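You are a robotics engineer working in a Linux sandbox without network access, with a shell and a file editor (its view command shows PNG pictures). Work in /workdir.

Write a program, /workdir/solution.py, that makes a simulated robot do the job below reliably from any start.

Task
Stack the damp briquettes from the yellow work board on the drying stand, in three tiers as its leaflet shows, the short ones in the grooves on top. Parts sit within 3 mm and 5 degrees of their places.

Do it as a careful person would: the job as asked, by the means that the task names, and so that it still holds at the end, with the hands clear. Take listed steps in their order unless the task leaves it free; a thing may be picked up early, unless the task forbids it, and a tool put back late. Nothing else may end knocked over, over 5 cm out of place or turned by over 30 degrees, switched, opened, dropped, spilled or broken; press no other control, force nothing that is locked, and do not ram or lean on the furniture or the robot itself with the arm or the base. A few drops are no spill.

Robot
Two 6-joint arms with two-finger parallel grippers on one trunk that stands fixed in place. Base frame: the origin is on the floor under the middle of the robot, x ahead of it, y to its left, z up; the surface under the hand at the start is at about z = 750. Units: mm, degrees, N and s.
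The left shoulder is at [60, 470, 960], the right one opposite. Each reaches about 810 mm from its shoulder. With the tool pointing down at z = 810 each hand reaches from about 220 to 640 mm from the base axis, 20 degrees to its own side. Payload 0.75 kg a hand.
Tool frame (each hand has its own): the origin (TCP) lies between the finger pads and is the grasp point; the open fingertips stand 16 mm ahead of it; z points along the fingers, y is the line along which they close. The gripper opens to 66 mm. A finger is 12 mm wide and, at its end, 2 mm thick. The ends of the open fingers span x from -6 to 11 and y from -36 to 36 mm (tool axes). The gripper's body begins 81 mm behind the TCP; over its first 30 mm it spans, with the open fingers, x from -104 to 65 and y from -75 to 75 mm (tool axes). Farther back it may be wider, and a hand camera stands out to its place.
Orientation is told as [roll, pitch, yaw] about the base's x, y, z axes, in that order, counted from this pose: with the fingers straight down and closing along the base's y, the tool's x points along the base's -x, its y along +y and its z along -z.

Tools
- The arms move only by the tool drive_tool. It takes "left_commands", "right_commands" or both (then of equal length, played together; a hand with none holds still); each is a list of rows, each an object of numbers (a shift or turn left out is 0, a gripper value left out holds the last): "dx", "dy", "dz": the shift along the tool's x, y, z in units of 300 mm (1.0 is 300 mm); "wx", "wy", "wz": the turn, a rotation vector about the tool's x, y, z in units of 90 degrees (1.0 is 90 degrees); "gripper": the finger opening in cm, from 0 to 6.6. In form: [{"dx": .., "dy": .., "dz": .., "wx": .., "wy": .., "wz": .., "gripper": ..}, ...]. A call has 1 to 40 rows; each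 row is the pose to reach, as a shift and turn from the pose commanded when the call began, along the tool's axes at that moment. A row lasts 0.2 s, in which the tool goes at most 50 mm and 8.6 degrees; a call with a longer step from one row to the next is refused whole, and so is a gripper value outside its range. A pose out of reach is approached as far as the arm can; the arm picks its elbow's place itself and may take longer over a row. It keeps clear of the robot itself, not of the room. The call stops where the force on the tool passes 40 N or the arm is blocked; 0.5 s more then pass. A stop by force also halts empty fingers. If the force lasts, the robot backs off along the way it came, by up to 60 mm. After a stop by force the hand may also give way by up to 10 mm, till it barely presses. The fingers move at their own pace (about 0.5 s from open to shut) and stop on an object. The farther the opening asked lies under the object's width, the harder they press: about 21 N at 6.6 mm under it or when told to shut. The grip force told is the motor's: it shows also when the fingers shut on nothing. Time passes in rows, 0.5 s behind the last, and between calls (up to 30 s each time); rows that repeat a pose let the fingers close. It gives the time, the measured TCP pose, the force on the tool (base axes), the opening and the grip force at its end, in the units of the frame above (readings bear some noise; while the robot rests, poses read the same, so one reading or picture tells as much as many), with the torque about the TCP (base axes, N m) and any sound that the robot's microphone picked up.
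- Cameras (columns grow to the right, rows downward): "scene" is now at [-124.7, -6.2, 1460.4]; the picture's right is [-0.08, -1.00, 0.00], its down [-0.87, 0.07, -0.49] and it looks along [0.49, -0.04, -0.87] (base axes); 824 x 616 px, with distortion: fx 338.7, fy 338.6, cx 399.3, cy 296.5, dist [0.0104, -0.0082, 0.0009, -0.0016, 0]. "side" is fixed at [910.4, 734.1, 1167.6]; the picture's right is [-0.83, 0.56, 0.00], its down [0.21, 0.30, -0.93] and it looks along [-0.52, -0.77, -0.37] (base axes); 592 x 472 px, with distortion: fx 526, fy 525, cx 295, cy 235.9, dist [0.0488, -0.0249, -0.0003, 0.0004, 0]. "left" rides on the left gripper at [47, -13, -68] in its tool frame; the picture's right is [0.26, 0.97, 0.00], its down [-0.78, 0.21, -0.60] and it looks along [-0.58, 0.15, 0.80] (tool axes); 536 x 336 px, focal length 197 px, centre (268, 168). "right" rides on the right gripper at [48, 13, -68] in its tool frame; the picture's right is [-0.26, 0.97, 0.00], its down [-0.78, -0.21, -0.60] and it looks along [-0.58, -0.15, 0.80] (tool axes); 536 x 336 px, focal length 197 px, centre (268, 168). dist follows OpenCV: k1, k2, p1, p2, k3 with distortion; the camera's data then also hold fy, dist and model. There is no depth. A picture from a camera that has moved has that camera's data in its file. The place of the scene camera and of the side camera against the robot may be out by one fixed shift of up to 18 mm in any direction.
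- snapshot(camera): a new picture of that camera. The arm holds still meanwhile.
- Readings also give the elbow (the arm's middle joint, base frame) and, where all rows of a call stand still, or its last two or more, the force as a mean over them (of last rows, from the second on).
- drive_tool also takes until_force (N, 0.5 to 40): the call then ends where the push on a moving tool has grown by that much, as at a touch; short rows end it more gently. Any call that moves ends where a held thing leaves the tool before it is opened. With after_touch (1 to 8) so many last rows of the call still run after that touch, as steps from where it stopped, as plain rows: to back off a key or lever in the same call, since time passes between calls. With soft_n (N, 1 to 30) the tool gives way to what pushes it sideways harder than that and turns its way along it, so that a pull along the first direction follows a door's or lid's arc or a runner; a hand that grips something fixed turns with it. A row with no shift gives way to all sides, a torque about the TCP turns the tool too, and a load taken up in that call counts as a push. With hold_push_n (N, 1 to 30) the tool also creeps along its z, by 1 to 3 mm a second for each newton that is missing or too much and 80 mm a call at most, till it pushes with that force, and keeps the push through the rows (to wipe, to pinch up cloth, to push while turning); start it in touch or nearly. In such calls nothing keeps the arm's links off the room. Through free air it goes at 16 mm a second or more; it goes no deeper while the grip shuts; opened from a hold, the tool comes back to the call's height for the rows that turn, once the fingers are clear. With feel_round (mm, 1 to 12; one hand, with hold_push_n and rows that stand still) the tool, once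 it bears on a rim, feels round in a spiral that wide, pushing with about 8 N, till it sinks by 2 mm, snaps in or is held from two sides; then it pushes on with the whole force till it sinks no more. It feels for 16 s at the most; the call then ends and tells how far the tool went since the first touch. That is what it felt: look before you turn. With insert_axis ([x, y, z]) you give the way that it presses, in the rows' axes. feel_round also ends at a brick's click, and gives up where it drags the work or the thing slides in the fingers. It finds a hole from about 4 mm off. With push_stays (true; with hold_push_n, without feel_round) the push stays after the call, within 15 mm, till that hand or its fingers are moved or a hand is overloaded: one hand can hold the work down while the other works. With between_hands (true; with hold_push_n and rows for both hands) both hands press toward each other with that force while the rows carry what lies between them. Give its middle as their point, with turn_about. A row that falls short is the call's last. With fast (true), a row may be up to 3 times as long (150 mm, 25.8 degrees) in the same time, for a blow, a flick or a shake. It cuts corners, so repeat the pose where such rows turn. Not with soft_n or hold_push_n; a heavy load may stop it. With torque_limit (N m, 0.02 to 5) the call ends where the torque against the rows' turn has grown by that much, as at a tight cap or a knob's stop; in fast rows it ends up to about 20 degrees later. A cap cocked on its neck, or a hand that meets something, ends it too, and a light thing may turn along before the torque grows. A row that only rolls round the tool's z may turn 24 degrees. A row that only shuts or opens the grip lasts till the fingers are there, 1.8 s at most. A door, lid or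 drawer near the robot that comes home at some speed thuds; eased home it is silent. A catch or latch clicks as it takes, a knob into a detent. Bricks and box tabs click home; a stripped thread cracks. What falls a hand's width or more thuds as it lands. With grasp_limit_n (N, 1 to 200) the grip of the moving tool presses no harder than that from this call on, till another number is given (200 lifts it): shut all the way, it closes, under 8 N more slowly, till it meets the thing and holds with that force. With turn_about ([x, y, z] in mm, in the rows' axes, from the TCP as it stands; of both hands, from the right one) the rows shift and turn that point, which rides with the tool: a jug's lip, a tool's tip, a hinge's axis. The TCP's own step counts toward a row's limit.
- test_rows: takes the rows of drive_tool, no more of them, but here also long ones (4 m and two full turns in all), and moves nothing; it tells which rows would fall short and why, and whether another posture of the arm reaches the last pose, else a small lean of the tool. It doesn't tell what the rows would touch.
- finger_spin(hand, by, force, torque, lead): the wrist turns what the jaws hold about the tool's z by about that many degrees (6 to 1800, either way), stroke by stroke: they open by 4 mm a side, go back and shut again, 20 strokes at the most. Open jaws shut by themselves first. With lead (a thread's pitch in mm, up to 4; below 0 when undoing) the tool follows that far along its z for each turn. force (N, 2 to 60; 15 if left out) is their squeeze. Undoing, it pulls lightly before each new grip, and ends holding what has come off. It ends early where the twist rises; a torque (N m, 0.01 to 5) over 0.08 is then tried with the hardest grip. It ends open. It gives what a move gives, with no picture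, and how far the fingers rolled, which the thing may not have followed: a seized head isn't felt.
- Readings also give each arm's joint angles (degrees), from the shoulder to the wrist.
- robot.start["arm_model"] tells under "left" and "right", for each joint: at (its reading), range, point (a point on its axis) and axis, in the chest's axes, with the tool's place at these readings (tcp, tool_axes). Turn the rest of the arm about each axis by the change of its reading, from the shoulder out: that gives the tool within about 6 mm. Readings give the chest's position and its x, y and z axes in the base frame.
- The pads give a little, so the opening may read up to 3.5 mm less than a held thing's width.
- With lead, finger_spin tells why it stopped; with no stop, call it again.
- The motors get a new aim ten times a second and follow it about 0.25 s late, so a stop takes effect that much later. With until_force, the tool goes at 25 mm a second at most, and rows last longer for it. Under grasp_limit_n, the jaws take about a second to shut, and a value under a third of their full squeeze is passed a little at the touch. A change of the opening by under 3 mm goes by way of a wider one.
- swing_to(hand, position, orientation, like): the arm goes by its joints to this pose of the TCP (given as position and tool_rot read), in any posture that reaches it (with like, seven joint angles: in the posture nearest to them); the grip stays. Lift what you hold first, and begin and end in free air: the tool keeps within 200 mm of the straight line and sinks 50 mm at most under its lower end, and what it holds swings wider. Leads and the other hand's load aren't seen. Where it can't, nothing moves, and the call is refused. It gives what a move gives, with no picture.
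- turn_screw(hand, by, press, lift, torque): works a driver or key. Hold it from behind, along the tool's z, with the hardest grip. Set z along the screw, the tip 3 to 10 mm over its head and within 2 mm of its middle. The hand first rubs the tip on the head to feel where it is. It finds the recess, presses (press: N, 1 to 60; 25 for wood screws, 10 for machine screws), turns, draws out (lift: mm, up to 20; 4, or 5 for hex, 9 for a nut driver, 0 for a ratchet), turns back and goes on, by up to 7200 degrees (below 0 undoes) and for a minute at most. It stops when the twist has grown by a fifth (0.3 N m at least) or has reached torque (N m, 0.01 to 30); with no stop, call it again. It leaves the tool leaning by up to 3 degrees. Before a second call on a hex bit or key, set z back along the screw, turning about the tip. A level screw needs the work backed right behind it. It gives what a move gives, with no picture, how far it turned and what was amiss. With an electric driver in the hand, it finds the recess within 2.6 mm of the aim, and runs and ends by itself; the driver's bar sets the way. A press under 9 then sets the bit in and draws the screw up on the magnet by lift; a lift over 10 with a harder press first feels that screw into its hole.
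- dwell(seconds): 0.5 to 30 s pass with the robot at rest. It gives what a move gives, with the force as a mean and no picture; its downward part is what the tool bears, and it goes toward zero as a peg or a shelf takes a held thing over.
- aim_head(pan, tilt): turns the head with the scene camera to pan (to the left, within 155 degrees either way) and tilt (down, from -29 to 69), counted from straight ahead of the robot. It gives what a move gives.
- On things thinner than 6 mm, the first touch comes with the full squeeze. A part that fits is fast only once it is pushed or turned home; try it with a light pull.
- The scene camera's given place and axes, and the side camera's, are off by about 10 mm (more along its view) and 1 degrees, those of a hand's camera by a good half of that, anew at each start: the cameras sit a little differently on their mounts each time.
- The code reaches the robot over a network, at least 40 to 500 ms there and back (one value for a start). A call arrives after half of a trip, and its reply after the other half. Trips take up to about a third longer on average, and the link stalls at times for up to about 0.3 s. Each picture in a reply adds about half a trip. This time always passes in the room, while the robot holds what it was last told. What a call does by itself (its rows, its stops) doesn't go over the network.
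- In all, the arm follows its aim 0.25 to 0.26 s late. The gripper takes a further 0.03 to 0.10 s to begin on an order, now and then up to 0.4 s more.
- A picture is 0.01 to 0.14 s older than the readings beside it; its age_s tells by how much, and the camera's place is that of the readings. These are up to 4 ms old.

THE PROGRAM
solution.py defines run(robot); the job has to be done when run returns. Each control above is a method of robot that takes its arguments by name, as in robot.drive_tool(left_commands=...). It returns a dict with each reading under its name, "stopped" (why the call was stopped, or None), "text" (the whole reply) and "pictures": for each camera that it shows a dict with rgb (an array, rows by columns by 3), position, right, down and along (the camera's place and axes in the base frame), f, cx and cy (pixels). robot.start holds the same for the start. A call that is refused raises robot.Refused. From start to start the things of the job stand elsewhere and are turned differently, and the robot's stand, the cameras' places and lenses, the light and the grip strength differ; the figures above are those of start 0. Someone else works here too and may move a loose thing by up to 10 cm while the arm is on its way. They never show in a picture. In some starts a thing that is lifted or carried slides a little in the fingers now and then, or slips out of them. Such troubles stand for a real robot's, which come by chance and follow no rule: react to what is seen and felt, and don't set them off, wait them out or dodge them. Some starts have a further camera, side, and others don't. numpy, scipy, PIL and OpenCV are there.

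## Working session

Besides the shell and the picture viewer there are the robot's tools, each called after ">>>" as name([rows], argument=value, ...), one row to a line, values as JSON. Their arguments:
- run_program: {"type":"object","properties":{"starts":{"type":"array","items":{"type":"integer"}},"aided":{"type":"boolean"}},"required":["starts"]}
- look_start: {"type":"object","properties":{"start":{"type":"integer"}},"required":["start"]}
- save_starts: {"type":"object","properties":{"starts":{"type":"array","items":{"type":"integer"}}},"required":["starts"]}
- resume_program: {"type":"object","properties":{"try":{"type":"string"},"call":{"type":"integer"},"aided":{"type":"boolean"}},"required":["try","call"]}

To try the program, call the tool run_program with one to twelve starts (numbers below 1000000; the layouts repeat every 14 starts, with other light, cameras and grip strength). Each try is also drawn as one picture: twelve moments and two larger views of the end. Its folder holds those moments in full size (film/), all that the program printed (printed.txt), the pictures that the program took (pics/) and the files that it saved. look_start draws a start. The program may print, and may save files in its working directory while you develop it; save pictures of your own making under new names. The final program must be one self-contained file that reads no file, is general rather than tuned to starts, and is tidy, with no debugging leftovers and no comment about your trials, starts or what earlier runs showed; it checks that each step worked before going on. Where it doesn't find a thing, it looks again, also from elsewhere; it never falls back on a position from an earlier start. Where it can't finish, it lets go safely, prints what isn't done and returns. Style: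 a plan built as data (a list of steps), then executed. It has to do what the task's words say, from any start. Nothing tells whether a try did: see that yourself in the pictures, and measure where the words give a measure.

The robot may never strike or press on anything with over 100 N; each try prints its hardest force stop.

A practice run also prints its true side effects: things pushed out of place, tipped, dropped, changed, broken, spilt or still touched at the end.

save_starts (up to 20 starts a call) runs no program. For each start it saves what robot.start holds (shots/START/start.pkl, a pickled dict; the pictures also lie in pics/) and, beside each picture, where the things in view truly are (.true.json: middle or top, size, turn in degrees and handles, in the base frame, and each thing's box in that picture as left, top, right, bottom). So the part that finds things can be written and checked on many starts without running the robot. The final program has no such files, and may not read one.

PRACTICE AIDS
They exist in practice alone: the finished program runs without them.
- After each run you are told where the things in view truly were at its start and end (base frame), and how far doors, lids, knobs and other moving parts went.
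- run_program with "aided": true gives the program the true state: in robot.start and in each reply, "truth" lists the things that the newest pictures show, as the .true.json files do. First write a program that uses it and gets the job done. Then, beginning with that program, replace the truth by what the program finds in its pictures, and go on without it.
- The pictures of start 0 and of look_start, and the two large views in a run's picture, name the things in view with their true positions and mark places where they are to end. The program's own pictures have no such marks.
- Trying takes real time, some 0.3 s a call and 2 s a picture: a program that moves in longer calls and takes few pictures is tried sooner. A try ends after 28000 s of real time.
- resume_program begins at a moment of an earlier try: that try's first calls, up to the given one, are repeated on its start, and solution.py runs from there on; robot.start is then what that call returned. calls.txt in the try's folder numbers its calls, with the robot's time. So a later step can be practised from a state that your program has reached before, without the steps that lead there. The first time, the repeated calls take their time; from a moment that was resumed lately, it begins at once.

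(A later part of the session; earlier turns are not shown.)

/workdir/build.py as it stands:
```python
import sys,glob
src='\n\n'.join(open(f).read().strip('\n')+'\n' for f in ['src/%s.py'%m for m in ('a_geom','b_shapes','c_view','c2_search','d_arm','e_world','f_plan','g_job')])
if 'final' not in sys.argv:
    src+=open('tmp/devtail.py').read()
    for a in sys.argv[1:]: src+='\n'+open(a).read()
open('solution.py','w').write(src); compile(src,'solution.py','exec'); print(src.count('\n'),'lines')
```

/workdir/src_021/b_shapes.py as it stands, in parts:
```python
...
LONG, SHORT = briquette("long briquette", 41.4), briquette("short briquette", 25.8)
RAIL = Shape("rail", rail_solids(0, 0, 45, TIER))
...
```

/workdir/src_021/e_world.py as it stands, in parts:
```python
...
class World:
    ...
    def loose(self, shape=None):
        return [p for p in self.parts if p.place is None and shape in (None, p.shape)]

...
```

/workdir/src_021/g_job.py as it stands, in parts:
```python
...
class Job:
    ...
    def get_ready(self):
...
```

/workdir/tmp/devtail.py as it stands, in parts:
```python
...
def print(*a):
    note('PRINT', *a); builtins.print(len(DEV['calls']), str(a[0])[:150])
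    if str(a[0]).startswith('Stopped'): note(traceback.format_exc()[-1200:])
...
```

```bash
cd /workdir && cat src/c_view.py src/c2_search.py
```

```text
# ---------------------------------------------------------------- pictures, and fitting shapes to them

TINT = np.array([(0, 0), (0.05, 0.13), (0.19, 0.12), (-0.11, -0.20), (-0.02, -0.01),    # each material's
                 (0.07, 0.28), (0.40, 0.11), (0.02, 0.0)])                              # (r - g, g - b) / brightness


def tint_of(rgb):
    total = rgb.sum(-1, keepdims=True) + 25
    return (rgb[..., :2] - rgb[..., 1:]) / total


class View:
    """A picture without distortion, and the pose of its camera (x right, y down, z ahead)."""

    def __init__(self, picture):
        rgb = np.asarray(picture["rgb"], np.float32)
        self.f = np.array([picture["f"], picture.get("fy", picture["f"])], float)
        self.centre = np.array([picture["cx"], picture["cy"]], float) - 0.5
        if picture.get("dist") is not None:
            K = np.array([[self.f[0], 0, self.centre[0]], [0, self.f[1], self.centre[1]], [0, 0, 1]])
            rgb = cv2.undistort(rgb, K, np.asarray(picture["dist"], float))
        self.rgb = cv2.GaussianBlur(rgb, (0, 0), 0.7)
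        self.limits, self.white = np.array(rgb.shape[1::-1]) - 1, np.percentile(self.rgb.max(-1), 90)
        axes = Rotation.from_matrix(np.array([picture[k] for k in ("right", "down", "along")]).T)
        self.pose = pose(picture["position"], axes.as_matrix())

    def project(self, points):
        local = apply(inverse(self.pose), points)
        return local[..., :2] / np.maximum(local[..., 2:], 1.0) * self.f + self.centre

    def rays(self, pixels):
        flat = (np.asarray(pixels, float) - self.centre) / self.f
        return unit(np.c_[flat, np.ones(len(flat))]) @ self.pose[:3, :3].T

    def shows(self, pixels, border=0):
        return ((pixels >= border) & (pixels <= self.limits - border)).all(-1)

    def sample(self, image, pixels):
        if not pixels.size:
            return np.zeros(pixels.shape[:-1] + image.shape[2:])
        pixels = pixels.astype(np.float32)
        return cv2.remap(image, pixels[..., 0], pixels[..., 1], cv2.INTER_LINEAR, borderMode=cv2.BORDER_REPLICATE)

    def onto(self, pixels, height):
        """The points at that height which show at these pixels."""
        rays = self.rays(pixels)
        return self.pose[:3, 3] + rays * (height - self.pose[2, 3]) / rays[:, 2:]

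    def likeness(self, material):
        """For each pixel, from -1 to 1: does it show this material? WHITE and COAL differ in brightness."""
        tint, light = tint_of(self.rgb), self.rgb.max(-1) / self.white
        rivals = {BLUE, YELLOW, ORANGE} if material == COAL else {BLUE, YELLOW, ORANGE, WOOD, COAL}
        own = COAL if material == WHITE else material
        gaps = [np.linalg.norm(tint - TINT[m], axis=-1) for m in [own] + list(rivals - {own})]
        like = np.clip((np.min(gaps[1:], axis=0) - gaps[0]) / 0.04 + (material == COAL) * 0.8, -1, 1)
        if own == COAL:
            like = np.minimum(like, np.clip((light - 0.5) * (12 if material == WHITE else -12), -1, 1))
        return like.astype(np.float32)

    def outline(self, shape, place, border=4):
        """The patch of pixels that a shape would cover, and the column and row where the patch begins."""
        pieces = [np.clip(self.project(apply(place, s.corners)), -600, 1400) for s in shape.solids]
        low = np.floor(np.vstack(pieces).min(0)).astype(int) - border
        patch = np.zeros(np.ceil(np.vstack(pieces).max(0) - low).astype(int)[::-1] + border + 1, np.uint8)
        for corners in pieces:
            cv2.fillConvexPoly(patch, cv2.convexHull(np.round((corners - low) * 8).astype(np.int32)), 1, shift=3)
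        return cv2.erode(patch, np.ones((2, 2), np.uint8)), low

    def cast(self, bodies, pixels):
        """What the bodies would show at these pixels: distance, material, face normal, body number."""
        rays, n = self.rays(pixels), len(pixels)
        distance, material = np.full(n, np.inf), np.zeros(n, int)
        normal, owner = np.zeros((n, 3)), np.full(n, -1)
        for number, body in enumerate(bodies):
            axes = body.pose[:3, :3]
            origin, local = (self.pose[:3, 3] - body.at) @ axes, rays @ axes
            hull = body.shape.hull
            near = np.arange(n)
            if hull.distance(origin[None])[0] > 0:
                near = np.flatnonzero(hull.hit(origin, local)[0] < distance)
            for solid in body.shape.solids if len(near) else ():
                reach, face = solid.hit(origin, local[near])
                first = reach < distance[near]
                i = near[first]
                distance[i], material[i], owner[i] = reach[first], solid.material, number
                normal[i] = solid.planes[face[first], :3] @ axes.T
        return distance, material, normal, owner


Edges = namedtuple("Edges", "body row point pixel across sides")


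def visible_edges(view, bodies, wanted, pitch=4):
    """Points on those edges of the wanted bodies that should show in the picture."""
    eye, found = view.pose[:3, 3], []
    for number, body in enumerate(bodies):
        if body not in wanted:
            continue
        edges = body.shape.edges
        sight = apply(inverse(body.pose), eye) - edges[:, :3]
        left, right = (sight * edges[:, 6:9]).sum(1) > 0, (sight * edges[:, 9:12]).sum(1) > 0
        rows = np.flatnonzero(np.where(edges[:, 12] > 0, left != right, left | right))
        points = apply(body.pose, edges[rows, :3])
        pixels = view.project(points)
        along = view.project(points + 0.5 * edges[rows, 3:6] @ body.pose[:3, :3].T) - pixels
        across = unit(along)[:, ::-1] * (1, -1)
        good = view.shows(pixels, 3) & ((points - eye) @ view.pose[:3, 2] > 15)
        slant = np.round(np.arctan2(along[:, 1], along[:, 0]) % np.pi / 0.8)
        cells = np.round(pixels / pitch) @ (8.0, 8000.0) + slant
        keep = np.flatnonzero(good)[np.unique(cells[good], return_index=True)[1]]
        found.append((np.full(len(keep), number), rows[keep], points[keep], pixels[keep], across[keep]))
    number, rows, points, pixels, across = (np.concatenate(column) for column in zip(*found))
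    probes = pixels[:, None] + across[:, None] * np.array([-2.5, -0.6, 0.6, 2.5])[:, None]
    distance, material, normal, owner = (a.reshape(len(pixels), 4, *a.shape[1:])
                                         for a in view.cast(bodies, probes.reshape(-1, 2)))
    own_distance = np.linalg.norm(points - eye, axis=1)[:, None]
    hidden = (distance < own_distance - 8 - own_distance / 50)[:, 1:3]
    own = ((owner == number[:, None])[:, 1:3] & ~hidden).any(1) & ~hidden.any(1)
    plain = (material[:, 0] == material[:, 1]) & (material[:, 2] == material[:, 3])
    sides = material[:, 1:3]
    faint = (sides == WOOD).all(1) & ((normal[:, 1] * normal[:, 2]).sum(1) < 0.9)
    faint |= (sides == COAL).all(1) & (owner[:, 1] != owner[:, 2])
    lit = view.sample(view.rgb, probes).max((1, 2)) > view.white / 12
    of_finger = np.array([b.shape.solids[0].material == FINGER for b in bodies])[number]
    usable = np.where(of_finger, (sides == FINGER).any(1), ~np.isin(sides, (NOTHING, FINGER)).any(1))
    keep = own & plain & usable & lit & ((sides[:, 0] != sides[:, 1]) | faint)
    return Edges(number[keep], rows[keep], points[keep], pixels[keep], across[keep], sides[keep])


def edge_evidence(view, edges, span):
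    """Across each edge point: how much each pixel looks like that edge, and where the edge then lies."""
    offsets = np.arange(-span - 3, span + 4)
    pixels = edges.pixel[:, None] + edges.across[:, None] * offsets[:, None]
    rgb = view.sample(view.rgb, pixels)
    tint = tint_of(rgb)

    def rise(a):
        return (a[:, 4:-2] + a[:, 5:-1] - a[:, 2:-4] - a[:, 1:-5]) / 2

    before, after = edges.sides.T
    expected = TINT[after] - TINT[before]
    strength = (rise(tint) * expected[:, None]).sum(-1) / ((expected ** 2).sum(1)[:, None] + 1e-9)
    middle = (tint[:, 5:-1] + tint[:, 1:-5] - (TINT[after] + TINT[before])[:, None]) / 2
    strength *= np.exp(-(middle ** 2).sum(-1) / (2 * 0.11 ** 2))
    any_change = np.minimum(np.hypot(rise(np.log(rgb.sum(-1) + 30)) * 1.5, np.linalg.norm(rise(tint), axis=-1) * 3), 0.35)
    strength = np.maximum(strength, any_change * ((before == after) | (before == WOOD) | (after == WOOD))[:, None])
    light = rgb.max(-1) / view.white + 0.01
    coloured = np.linalg.norm(tint - TINT[COAL], axis=-1) / (0.075 + 0.008 / light)
    for material, unlike in ((COAL, np.maximum(coloured, light / 0.55)), (FINGER, (light / 0.42) ** 2)):
        outward = (before == material) * 1.0 - (after == material)
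        change = rise(np.log(unlike.clip(0.6, 1.8))) * outward[:, None]
        strength[outward != 0] = np.maximum(change, strength * (material == COAL))[outward != 0]
    strength = np.tanh(np.maximum(strength, 0) * 1.5) * view.shows(pixels, 1)[:, 3:-3]

    contrast = rgb[:, 6:] - rgb[:, :-6]
    slopes = np.stack([((rgb[:, k + 1:rgb.shape[1] - 5 + k] - rgb[:, k:rgb.shape[1] - 6 + k]) * contrast).sum(-1)
                       for k in range(6)], -1)
    slopes = np.maximum(slopes, 0) ** 2 + 1e-6
    exact = offsets[3:-3] + slopes @ (np.arange(6) - 2.5) / slopes.sum(-1)
    return strength, exact


def pixel_rates(view, edges, frame):
    """How far each edge point moves across itself for each mm and degree of a step in that frame."""
    local = apply(inverse(view.pose), edges.point)
    lateral = edges.across * view.f / local[:, 2:]
    pull = np.c_[lateral, -(lateral * local[:, :2]).sum(1) / local[:, 2]] @ view.pose[:3, :3].T @ frame[:3, :3]
    return np.c_[pull, np.radians(np.cross(apply(inverse(frame), edges.point), pull))]


def best_guess(strength, rates, span, tries=1500):
    """The step (in standard deviations), of many drawn at random, that lays the most edge points on edges."""
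    rng, lines = np.random.default_rng(0), np.arange(len(rates))[:, None]
    mean = np.zeros(6)
    for shrink, blur in ((1.0, max(3.0, span / 7)), (0.4, max(2.0, span / 14)), (0.15, 1.2)):
        wide = cv2.GaussianBlur(strength.astype(np.float32), (0, 1), blur)
        steps = mean + shrink * rng.standard_normal((tries, 6))
        steps[0] = mean
        index = np.round(rates @ steps.T).astype(int) + span
        score = (wide[lines, np.clip(index, 0, 2 * span)] * (np.abs(index - span) <= span)).mean(0)
        mean = steps[np.argmax(score * np.exp(-0.01 * (steps ** 2).sum(1)))]
    return mean


def align(view, bodies, doubt, pivot):
    """The rough step of the camera, in the frame pivot, that lays the bodies' coloured areas on their colours."""
    pixels = np.mgrid[0:view.limits[0]:9, 0:view.limits[1]:9].reshape(2, -1).T
    distance, material, _, _ = view.cast(bodies, pixels)
    areas = [(view.likeness(m) * (view.likeness(COAL) < 0),
              view.pose[:3, 3] + view.rays(pixels[material == m]) * distance[material == m, None])
             for m in (BLUE, WOOD, YELLOW, ORANGE) if (material == m).any()]
    rng, root = np.random.default_rng(0), np.linalg.cholesky(doubt)
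    mean, spread = np.zeros(6), np.eye(6)
    for blur in (6, 5, 4, 3, 2, 2):
        draws = rng.multivariate_normal(mean, spread, 600)
        back = pivot @ inverse(step_pose(draws @ root.T)) @ inverse(pivot)
        score = -4 * (draws ** 2).sum(1)
        for image, points in areas:
            seen = view.project(apply(back, points))
            score += (view.sample(cv2.GaussianBlur(image, (0, 0), blur), seen) * view.shows(seen)).sum(1)
        best = draws[np.argsort(-score)[:40]]
        mean, spread = best.mean(0), 1.5 * np.cov(best.T)
    return root @ mean


def fit(view, bodies, wanted, doubt=None, pivot=None, riders=(), spans=(14, 6, 4)):
    """Move the camera and the wanted bodies that have slack till their edges match the picture.

    The camera steps in the frame pivot, as far as the covariance doubt allows, and the riders go with it.
    Each wanted body is told the share of its edge points that found an edge.
    Returns the camera's step and its covariance."""
    movers = [b for b in wanted if b.slack is not None]
    roots = [np.zeros((6, 6)) if doubt is None else np.linalg.cholesky(doubt + 1e-8 * np.eye(6))]
    roots += [np.diag(b.slack) for b in movers]
    total, normal = np.zeros(6 * len(roots)), np.eye(6 * len(roots))
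    pivot = view.pose if pivot is None else pivot
    for body in wanted:
        body.support, body.seen = 0.0, 0
    for span in spans:
        edges = visible_edges(view, bodies, wanted)
        if len(edges.body) < 6:
            break
        strength, exact = edge_evidence(view, edges, span)
        rides = np.isin(edges.body, [bodies.index(b) for b in riders])
        rates = [-pixel_rates(view, edges, pivot) * ~rides[:, None]]
        rates += [pixel_rates(view, edges, b.pose @ b.pivot) * (edges.body == bodies.index(b))[:, None] for b in movers]
        rates, step = np.hstack([r @ root for r, root in zip(rates, roots)]), np.zeros(len(total))
        for block in range(0, len(total), 6) if span > 8 else ():
            part = slice(block, block + 6)
            rows = np.flatnonzero(np.abs(rates[:, part]).sum(1) > 0.3)
            if len(rows) > 5:
                moved = np.round(rates[rows] @ step).astype(int)[:, None] + np.arange(2 * span + 1)
                seen = np.take_along_axis(strength[rows], np.clip(moved, 0, 2 * span), 1)
                step[part] = best_guess(seen, rates[rows, part], span)
        offsets, lines = np.arange(-span, span + 1), np.arange(len(rates))
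        for width in (3.5, 2.5, 2.0, 1.5) if span > 4 else (2.0, 1.5, 1.2):
            predicted = rates @ step
            pick = (strength ** 2 * np.exp(-(offsets - predicted[:, None]) ** 2 / (8 * width ** 2))).argmax(1)
            wish, trust = exact[lines, pick], strength[lines, pick]
            weight = trust ** 2 / (1 + ((wish - predicted) / width) ** 2) ** 2 / 4
            normal = rates.T @ (rates * weight[:, None]) + np.eye(len(total))
            step = np.linalg.solve(normal, rates.T @ (weight * wish) - total)
        total += step
        carried = pivot @ step_pose(roots[0] @ step[:6]) @ inverse(pivot)
        view.pose, pivot = carried @ view.pose, carried @ pivot
        for body in riders:
            body.pose = carried @ body.pose
        for k, body in enumerate(movers, 1):
            body.pose = body.pose @ body.pivot @ step_pose(roots[k] @ step[6 * k:6 * k + 6]) @ inverse(body.pivot)
        matched = (trust > 0.3) & (np.abs(wish - rates @ step) < 2)
        for body in wanted:
            votes = (edges.body == bodies.index(body)) * np.where(edges.sides[:, 0] == edges.sides[:, 1], 0.4, 1)
            body.seen = float(votes.sum())
            body.support = float(votes @ matched / body.seen) if body.seen else 0.0
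    return roots[0] @ total[:6], roots[0] @ inverse(normal)[:6, :6] @ roots[0].T


def choose(view, bodies, part, rivals, spans=(10, 5, 4), lead=0.0):
    """Let a fitted part take the shape and pose of a rival, if the picture bears that out better by this lead."""
    def score(body):
        return (2 * body.support - 1) * body.seen

    for rival in rivals:
        fit(view, [b for b in bodies if b is not part] + [rival], [rival], spans=spans)
    best = max(rivals, key=score)
    if score(best) > score(part) + lead:
        part.shape, part.pose, part.support, part.seen = best.shape, best.pose, best.support, best.seen


# ---------------------------------------------------------------- searching a picture for shapes

Find = namedtuple("Find", "score fill crowd shape pose")


def window(image, low, shape):
    """A part of an image, filled up with zeros where it sticks out."""
    move = np.float32([[1, 0, -low[0]], [0, 1, -low[1]]])
    return cv2.warpAffine(image, move, (int(shape[1]), int(shape[0])), flags=cv2.INTER_NEAREST)


def blank(view, image, body, grow=1):
    """Count the pixels of a body as unknown."""
    patch, low = view.outline(body.shape, body.pose)
    image[window(cv2.dilate(patch, None, iterations=grow), -low, image.shape) > 0] = 0


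class Template:
    """The outline of a shape at a pose, to be slid over the picture by up to reach mm."""

    def __init__(self, view, shape, place, reach):
        self.view, self.shape, self.pose = view, shape, place
        self.middle = apply(place, shape.corners.mean(0))
        steps = view.project(self.middle + np.array([0 * X, X, Y]))
        steps = steps[1:] - steps[0]
        self.slide = np.ceil(reach * np.abs(steps).max(0)).astype(int).clip(1, 150)
        self.pixel_area = (size(self.middle - view.pose[:3, 3]) / view.f[0]) ** 2
        inside, self.low = view.outline(shape, place)
        self.inside = inside.astype(np.float32)
        self.rim = cv2.dilate(self.inside, None, iterations=2) - self.inside

    def best(self, image):
        height, width = self.inside.shape
        area = window(image, self.low - self.slide, (height, width) + 2 * self.slide[::-1])
        _, score, _, (column, row) = cv2.minMaxLoc(cv2.matchTemplate(area, self.inside - self.rim, cv2.TM_CCORR))
        under = area[row:row + height, column:column + width]
        fill, crowd = ((under * part).sum() / (part.sum() + 1) for part in (self.inside, self.rim))
        pixel = self.view.project(self.middle) + (column, row) - self.slide
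        moved = self.view.onto(pixel[None], self.middle[2])[0] - self.middle
        return Find(score * self.pixel_area, fill, crowd, self.shape, shifted(self.pose, moved))


def search(view, image, guesses, reach, least_fill):
    """Explain what the image marks by shapes near the guesses (shape, pose), the best match first."""
    templates = [Template(view, shape, place, reach) for shape, place in guesses]
    found, before = [], -1
    while templates and len(found) > before:
        before, scores = len(found), np.array([t.best(image).score for t in templates])
        while scores.max() > 0:
            k = scores.argmax()
            find = templates[k].best(image)
            if find.score < scores[k] - 1e-3:
                scores[k] = find.score
            elif find.fill < least_fill or find.crowd > 0:
                scores[k] = 0
            else:
                found.append(Template(view, find.shape, find.pose, 8).best(image))
                blank(view, image, found[-1])
    return found


def blob_middles(view, image, height):
    """The middles of the patches that the image marks, at that height, the largest first."""
    marked = cv2.morphologyEx((image > 0).astype(np.uint8), cv2.MORPH_CLOSE, np.ones((9, 9), np.uint8))
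    _, _, stats, middles = cv2.connectedComponentsWithStats(cv2.erode(marked, None))
    order = 1 + np.argsort(-stats[1:, cv2.CC_STAT_AREA])
    return view.onto(middles[order], height)


def find_one(view, image, shape, height, headings, near, within):
    """The best match of a large flat-standing shape to one of the largest marked patches near a point."""
    finds, lift = [], shape.corners.mean(0)
    for middle in [m for m in blob_middles(view, image, height + lift[2]) if size(m[:2] - near[:2]) < within][:3]:
        places = [pose(middle - turn(Z, a) @ lift, turn(Z, a)) for a in headings]
        find = max((Template(view, shape, p, 60).best(image) for p in places), key=lambda f: f.score)
        for spread in (6, 2):
            places = [find.pose @ turned(Z, a) for a in np.linspace(-spread, spread, 5)]
            find = max((Template(view, shape, p, 20).best(image) for p in places), key=lambda f: f.score)
        finds.append(find)
    return max(finds, key=lambda f: f.score, default=None)


class Grain:
    """The mottled surface of a held briquette. It stays put in the hand's pictures unless the briquette slides."""

    REACH = 14

    def __init__(self, view, part, fingers):
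        patch, low = view.outline(part.shape, part.pose)
        mask = cv2.erode(patch, np.ones((15, 15), np.uint8)).astype(np.float32)
        mask = window(mask, -low, view.rgb.shape)
        for body in fingers:
            blank(view, mask, body, grow=6)
        self.low, self.mask = low, window(mask, low, patch.shape)
        self.pattern = window(self.of(view), low, patch.shape)

    @staticmethod
    def of(view):
        light = np.log(view.rgb.sum(-1) + 30)
        return (cv2.GaussianBlur(light, (0, 0), 1) - cv2.GaussianBlur(light, (0, 0), 3)).clip(-0.04, 0.04)

    def has_moved(self, view):
        area = window(self.of(view), self.low - self.REACH, np.add(self.mask.shape, 2 * self.REACH))
        match = np.nan_to_num(cv2.matchTemplate(area, self.pattern, cv2.TM_CCORR_NORMED, mask=self.mask))
        return size(np.subtract(cv2.minMaxLoc(match)[3], self.REACH)) > 2.5
```

```bash
cd /workdir && python3 - <<'E'
import cv2,numpy as np
fs=['011_left','014_left','021_right','023_right','026_right','028_right','031_right','033_right','000_right']
ims=[cv2.imread('runs/021_start208/pics/%s.png'%f) for f in fs]
for im,f in zip(ims,fs): cv2.putText(im,f,(5,18),0,0.6,(0,255,255),2)
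cv2.imwrite('tmp/m1.png',np.vstack([np.hstack(ims[i:i+3]) for i in (0,3,6)]))
E
cat > tmp/hook_ready.py <<'E'
def HOOK(rec):
    job = Job(rec)
    try:
        job.get_ready(); w = job.world
        print('READY %s' % [len(w.loose(s)) for s in (LONG, SHORT, RAIL)])
    except Trouble as t: print('FAIL %s' % t)
E
python3 build.py tmp/hook_ready.py
```

```text
1930 lines
```

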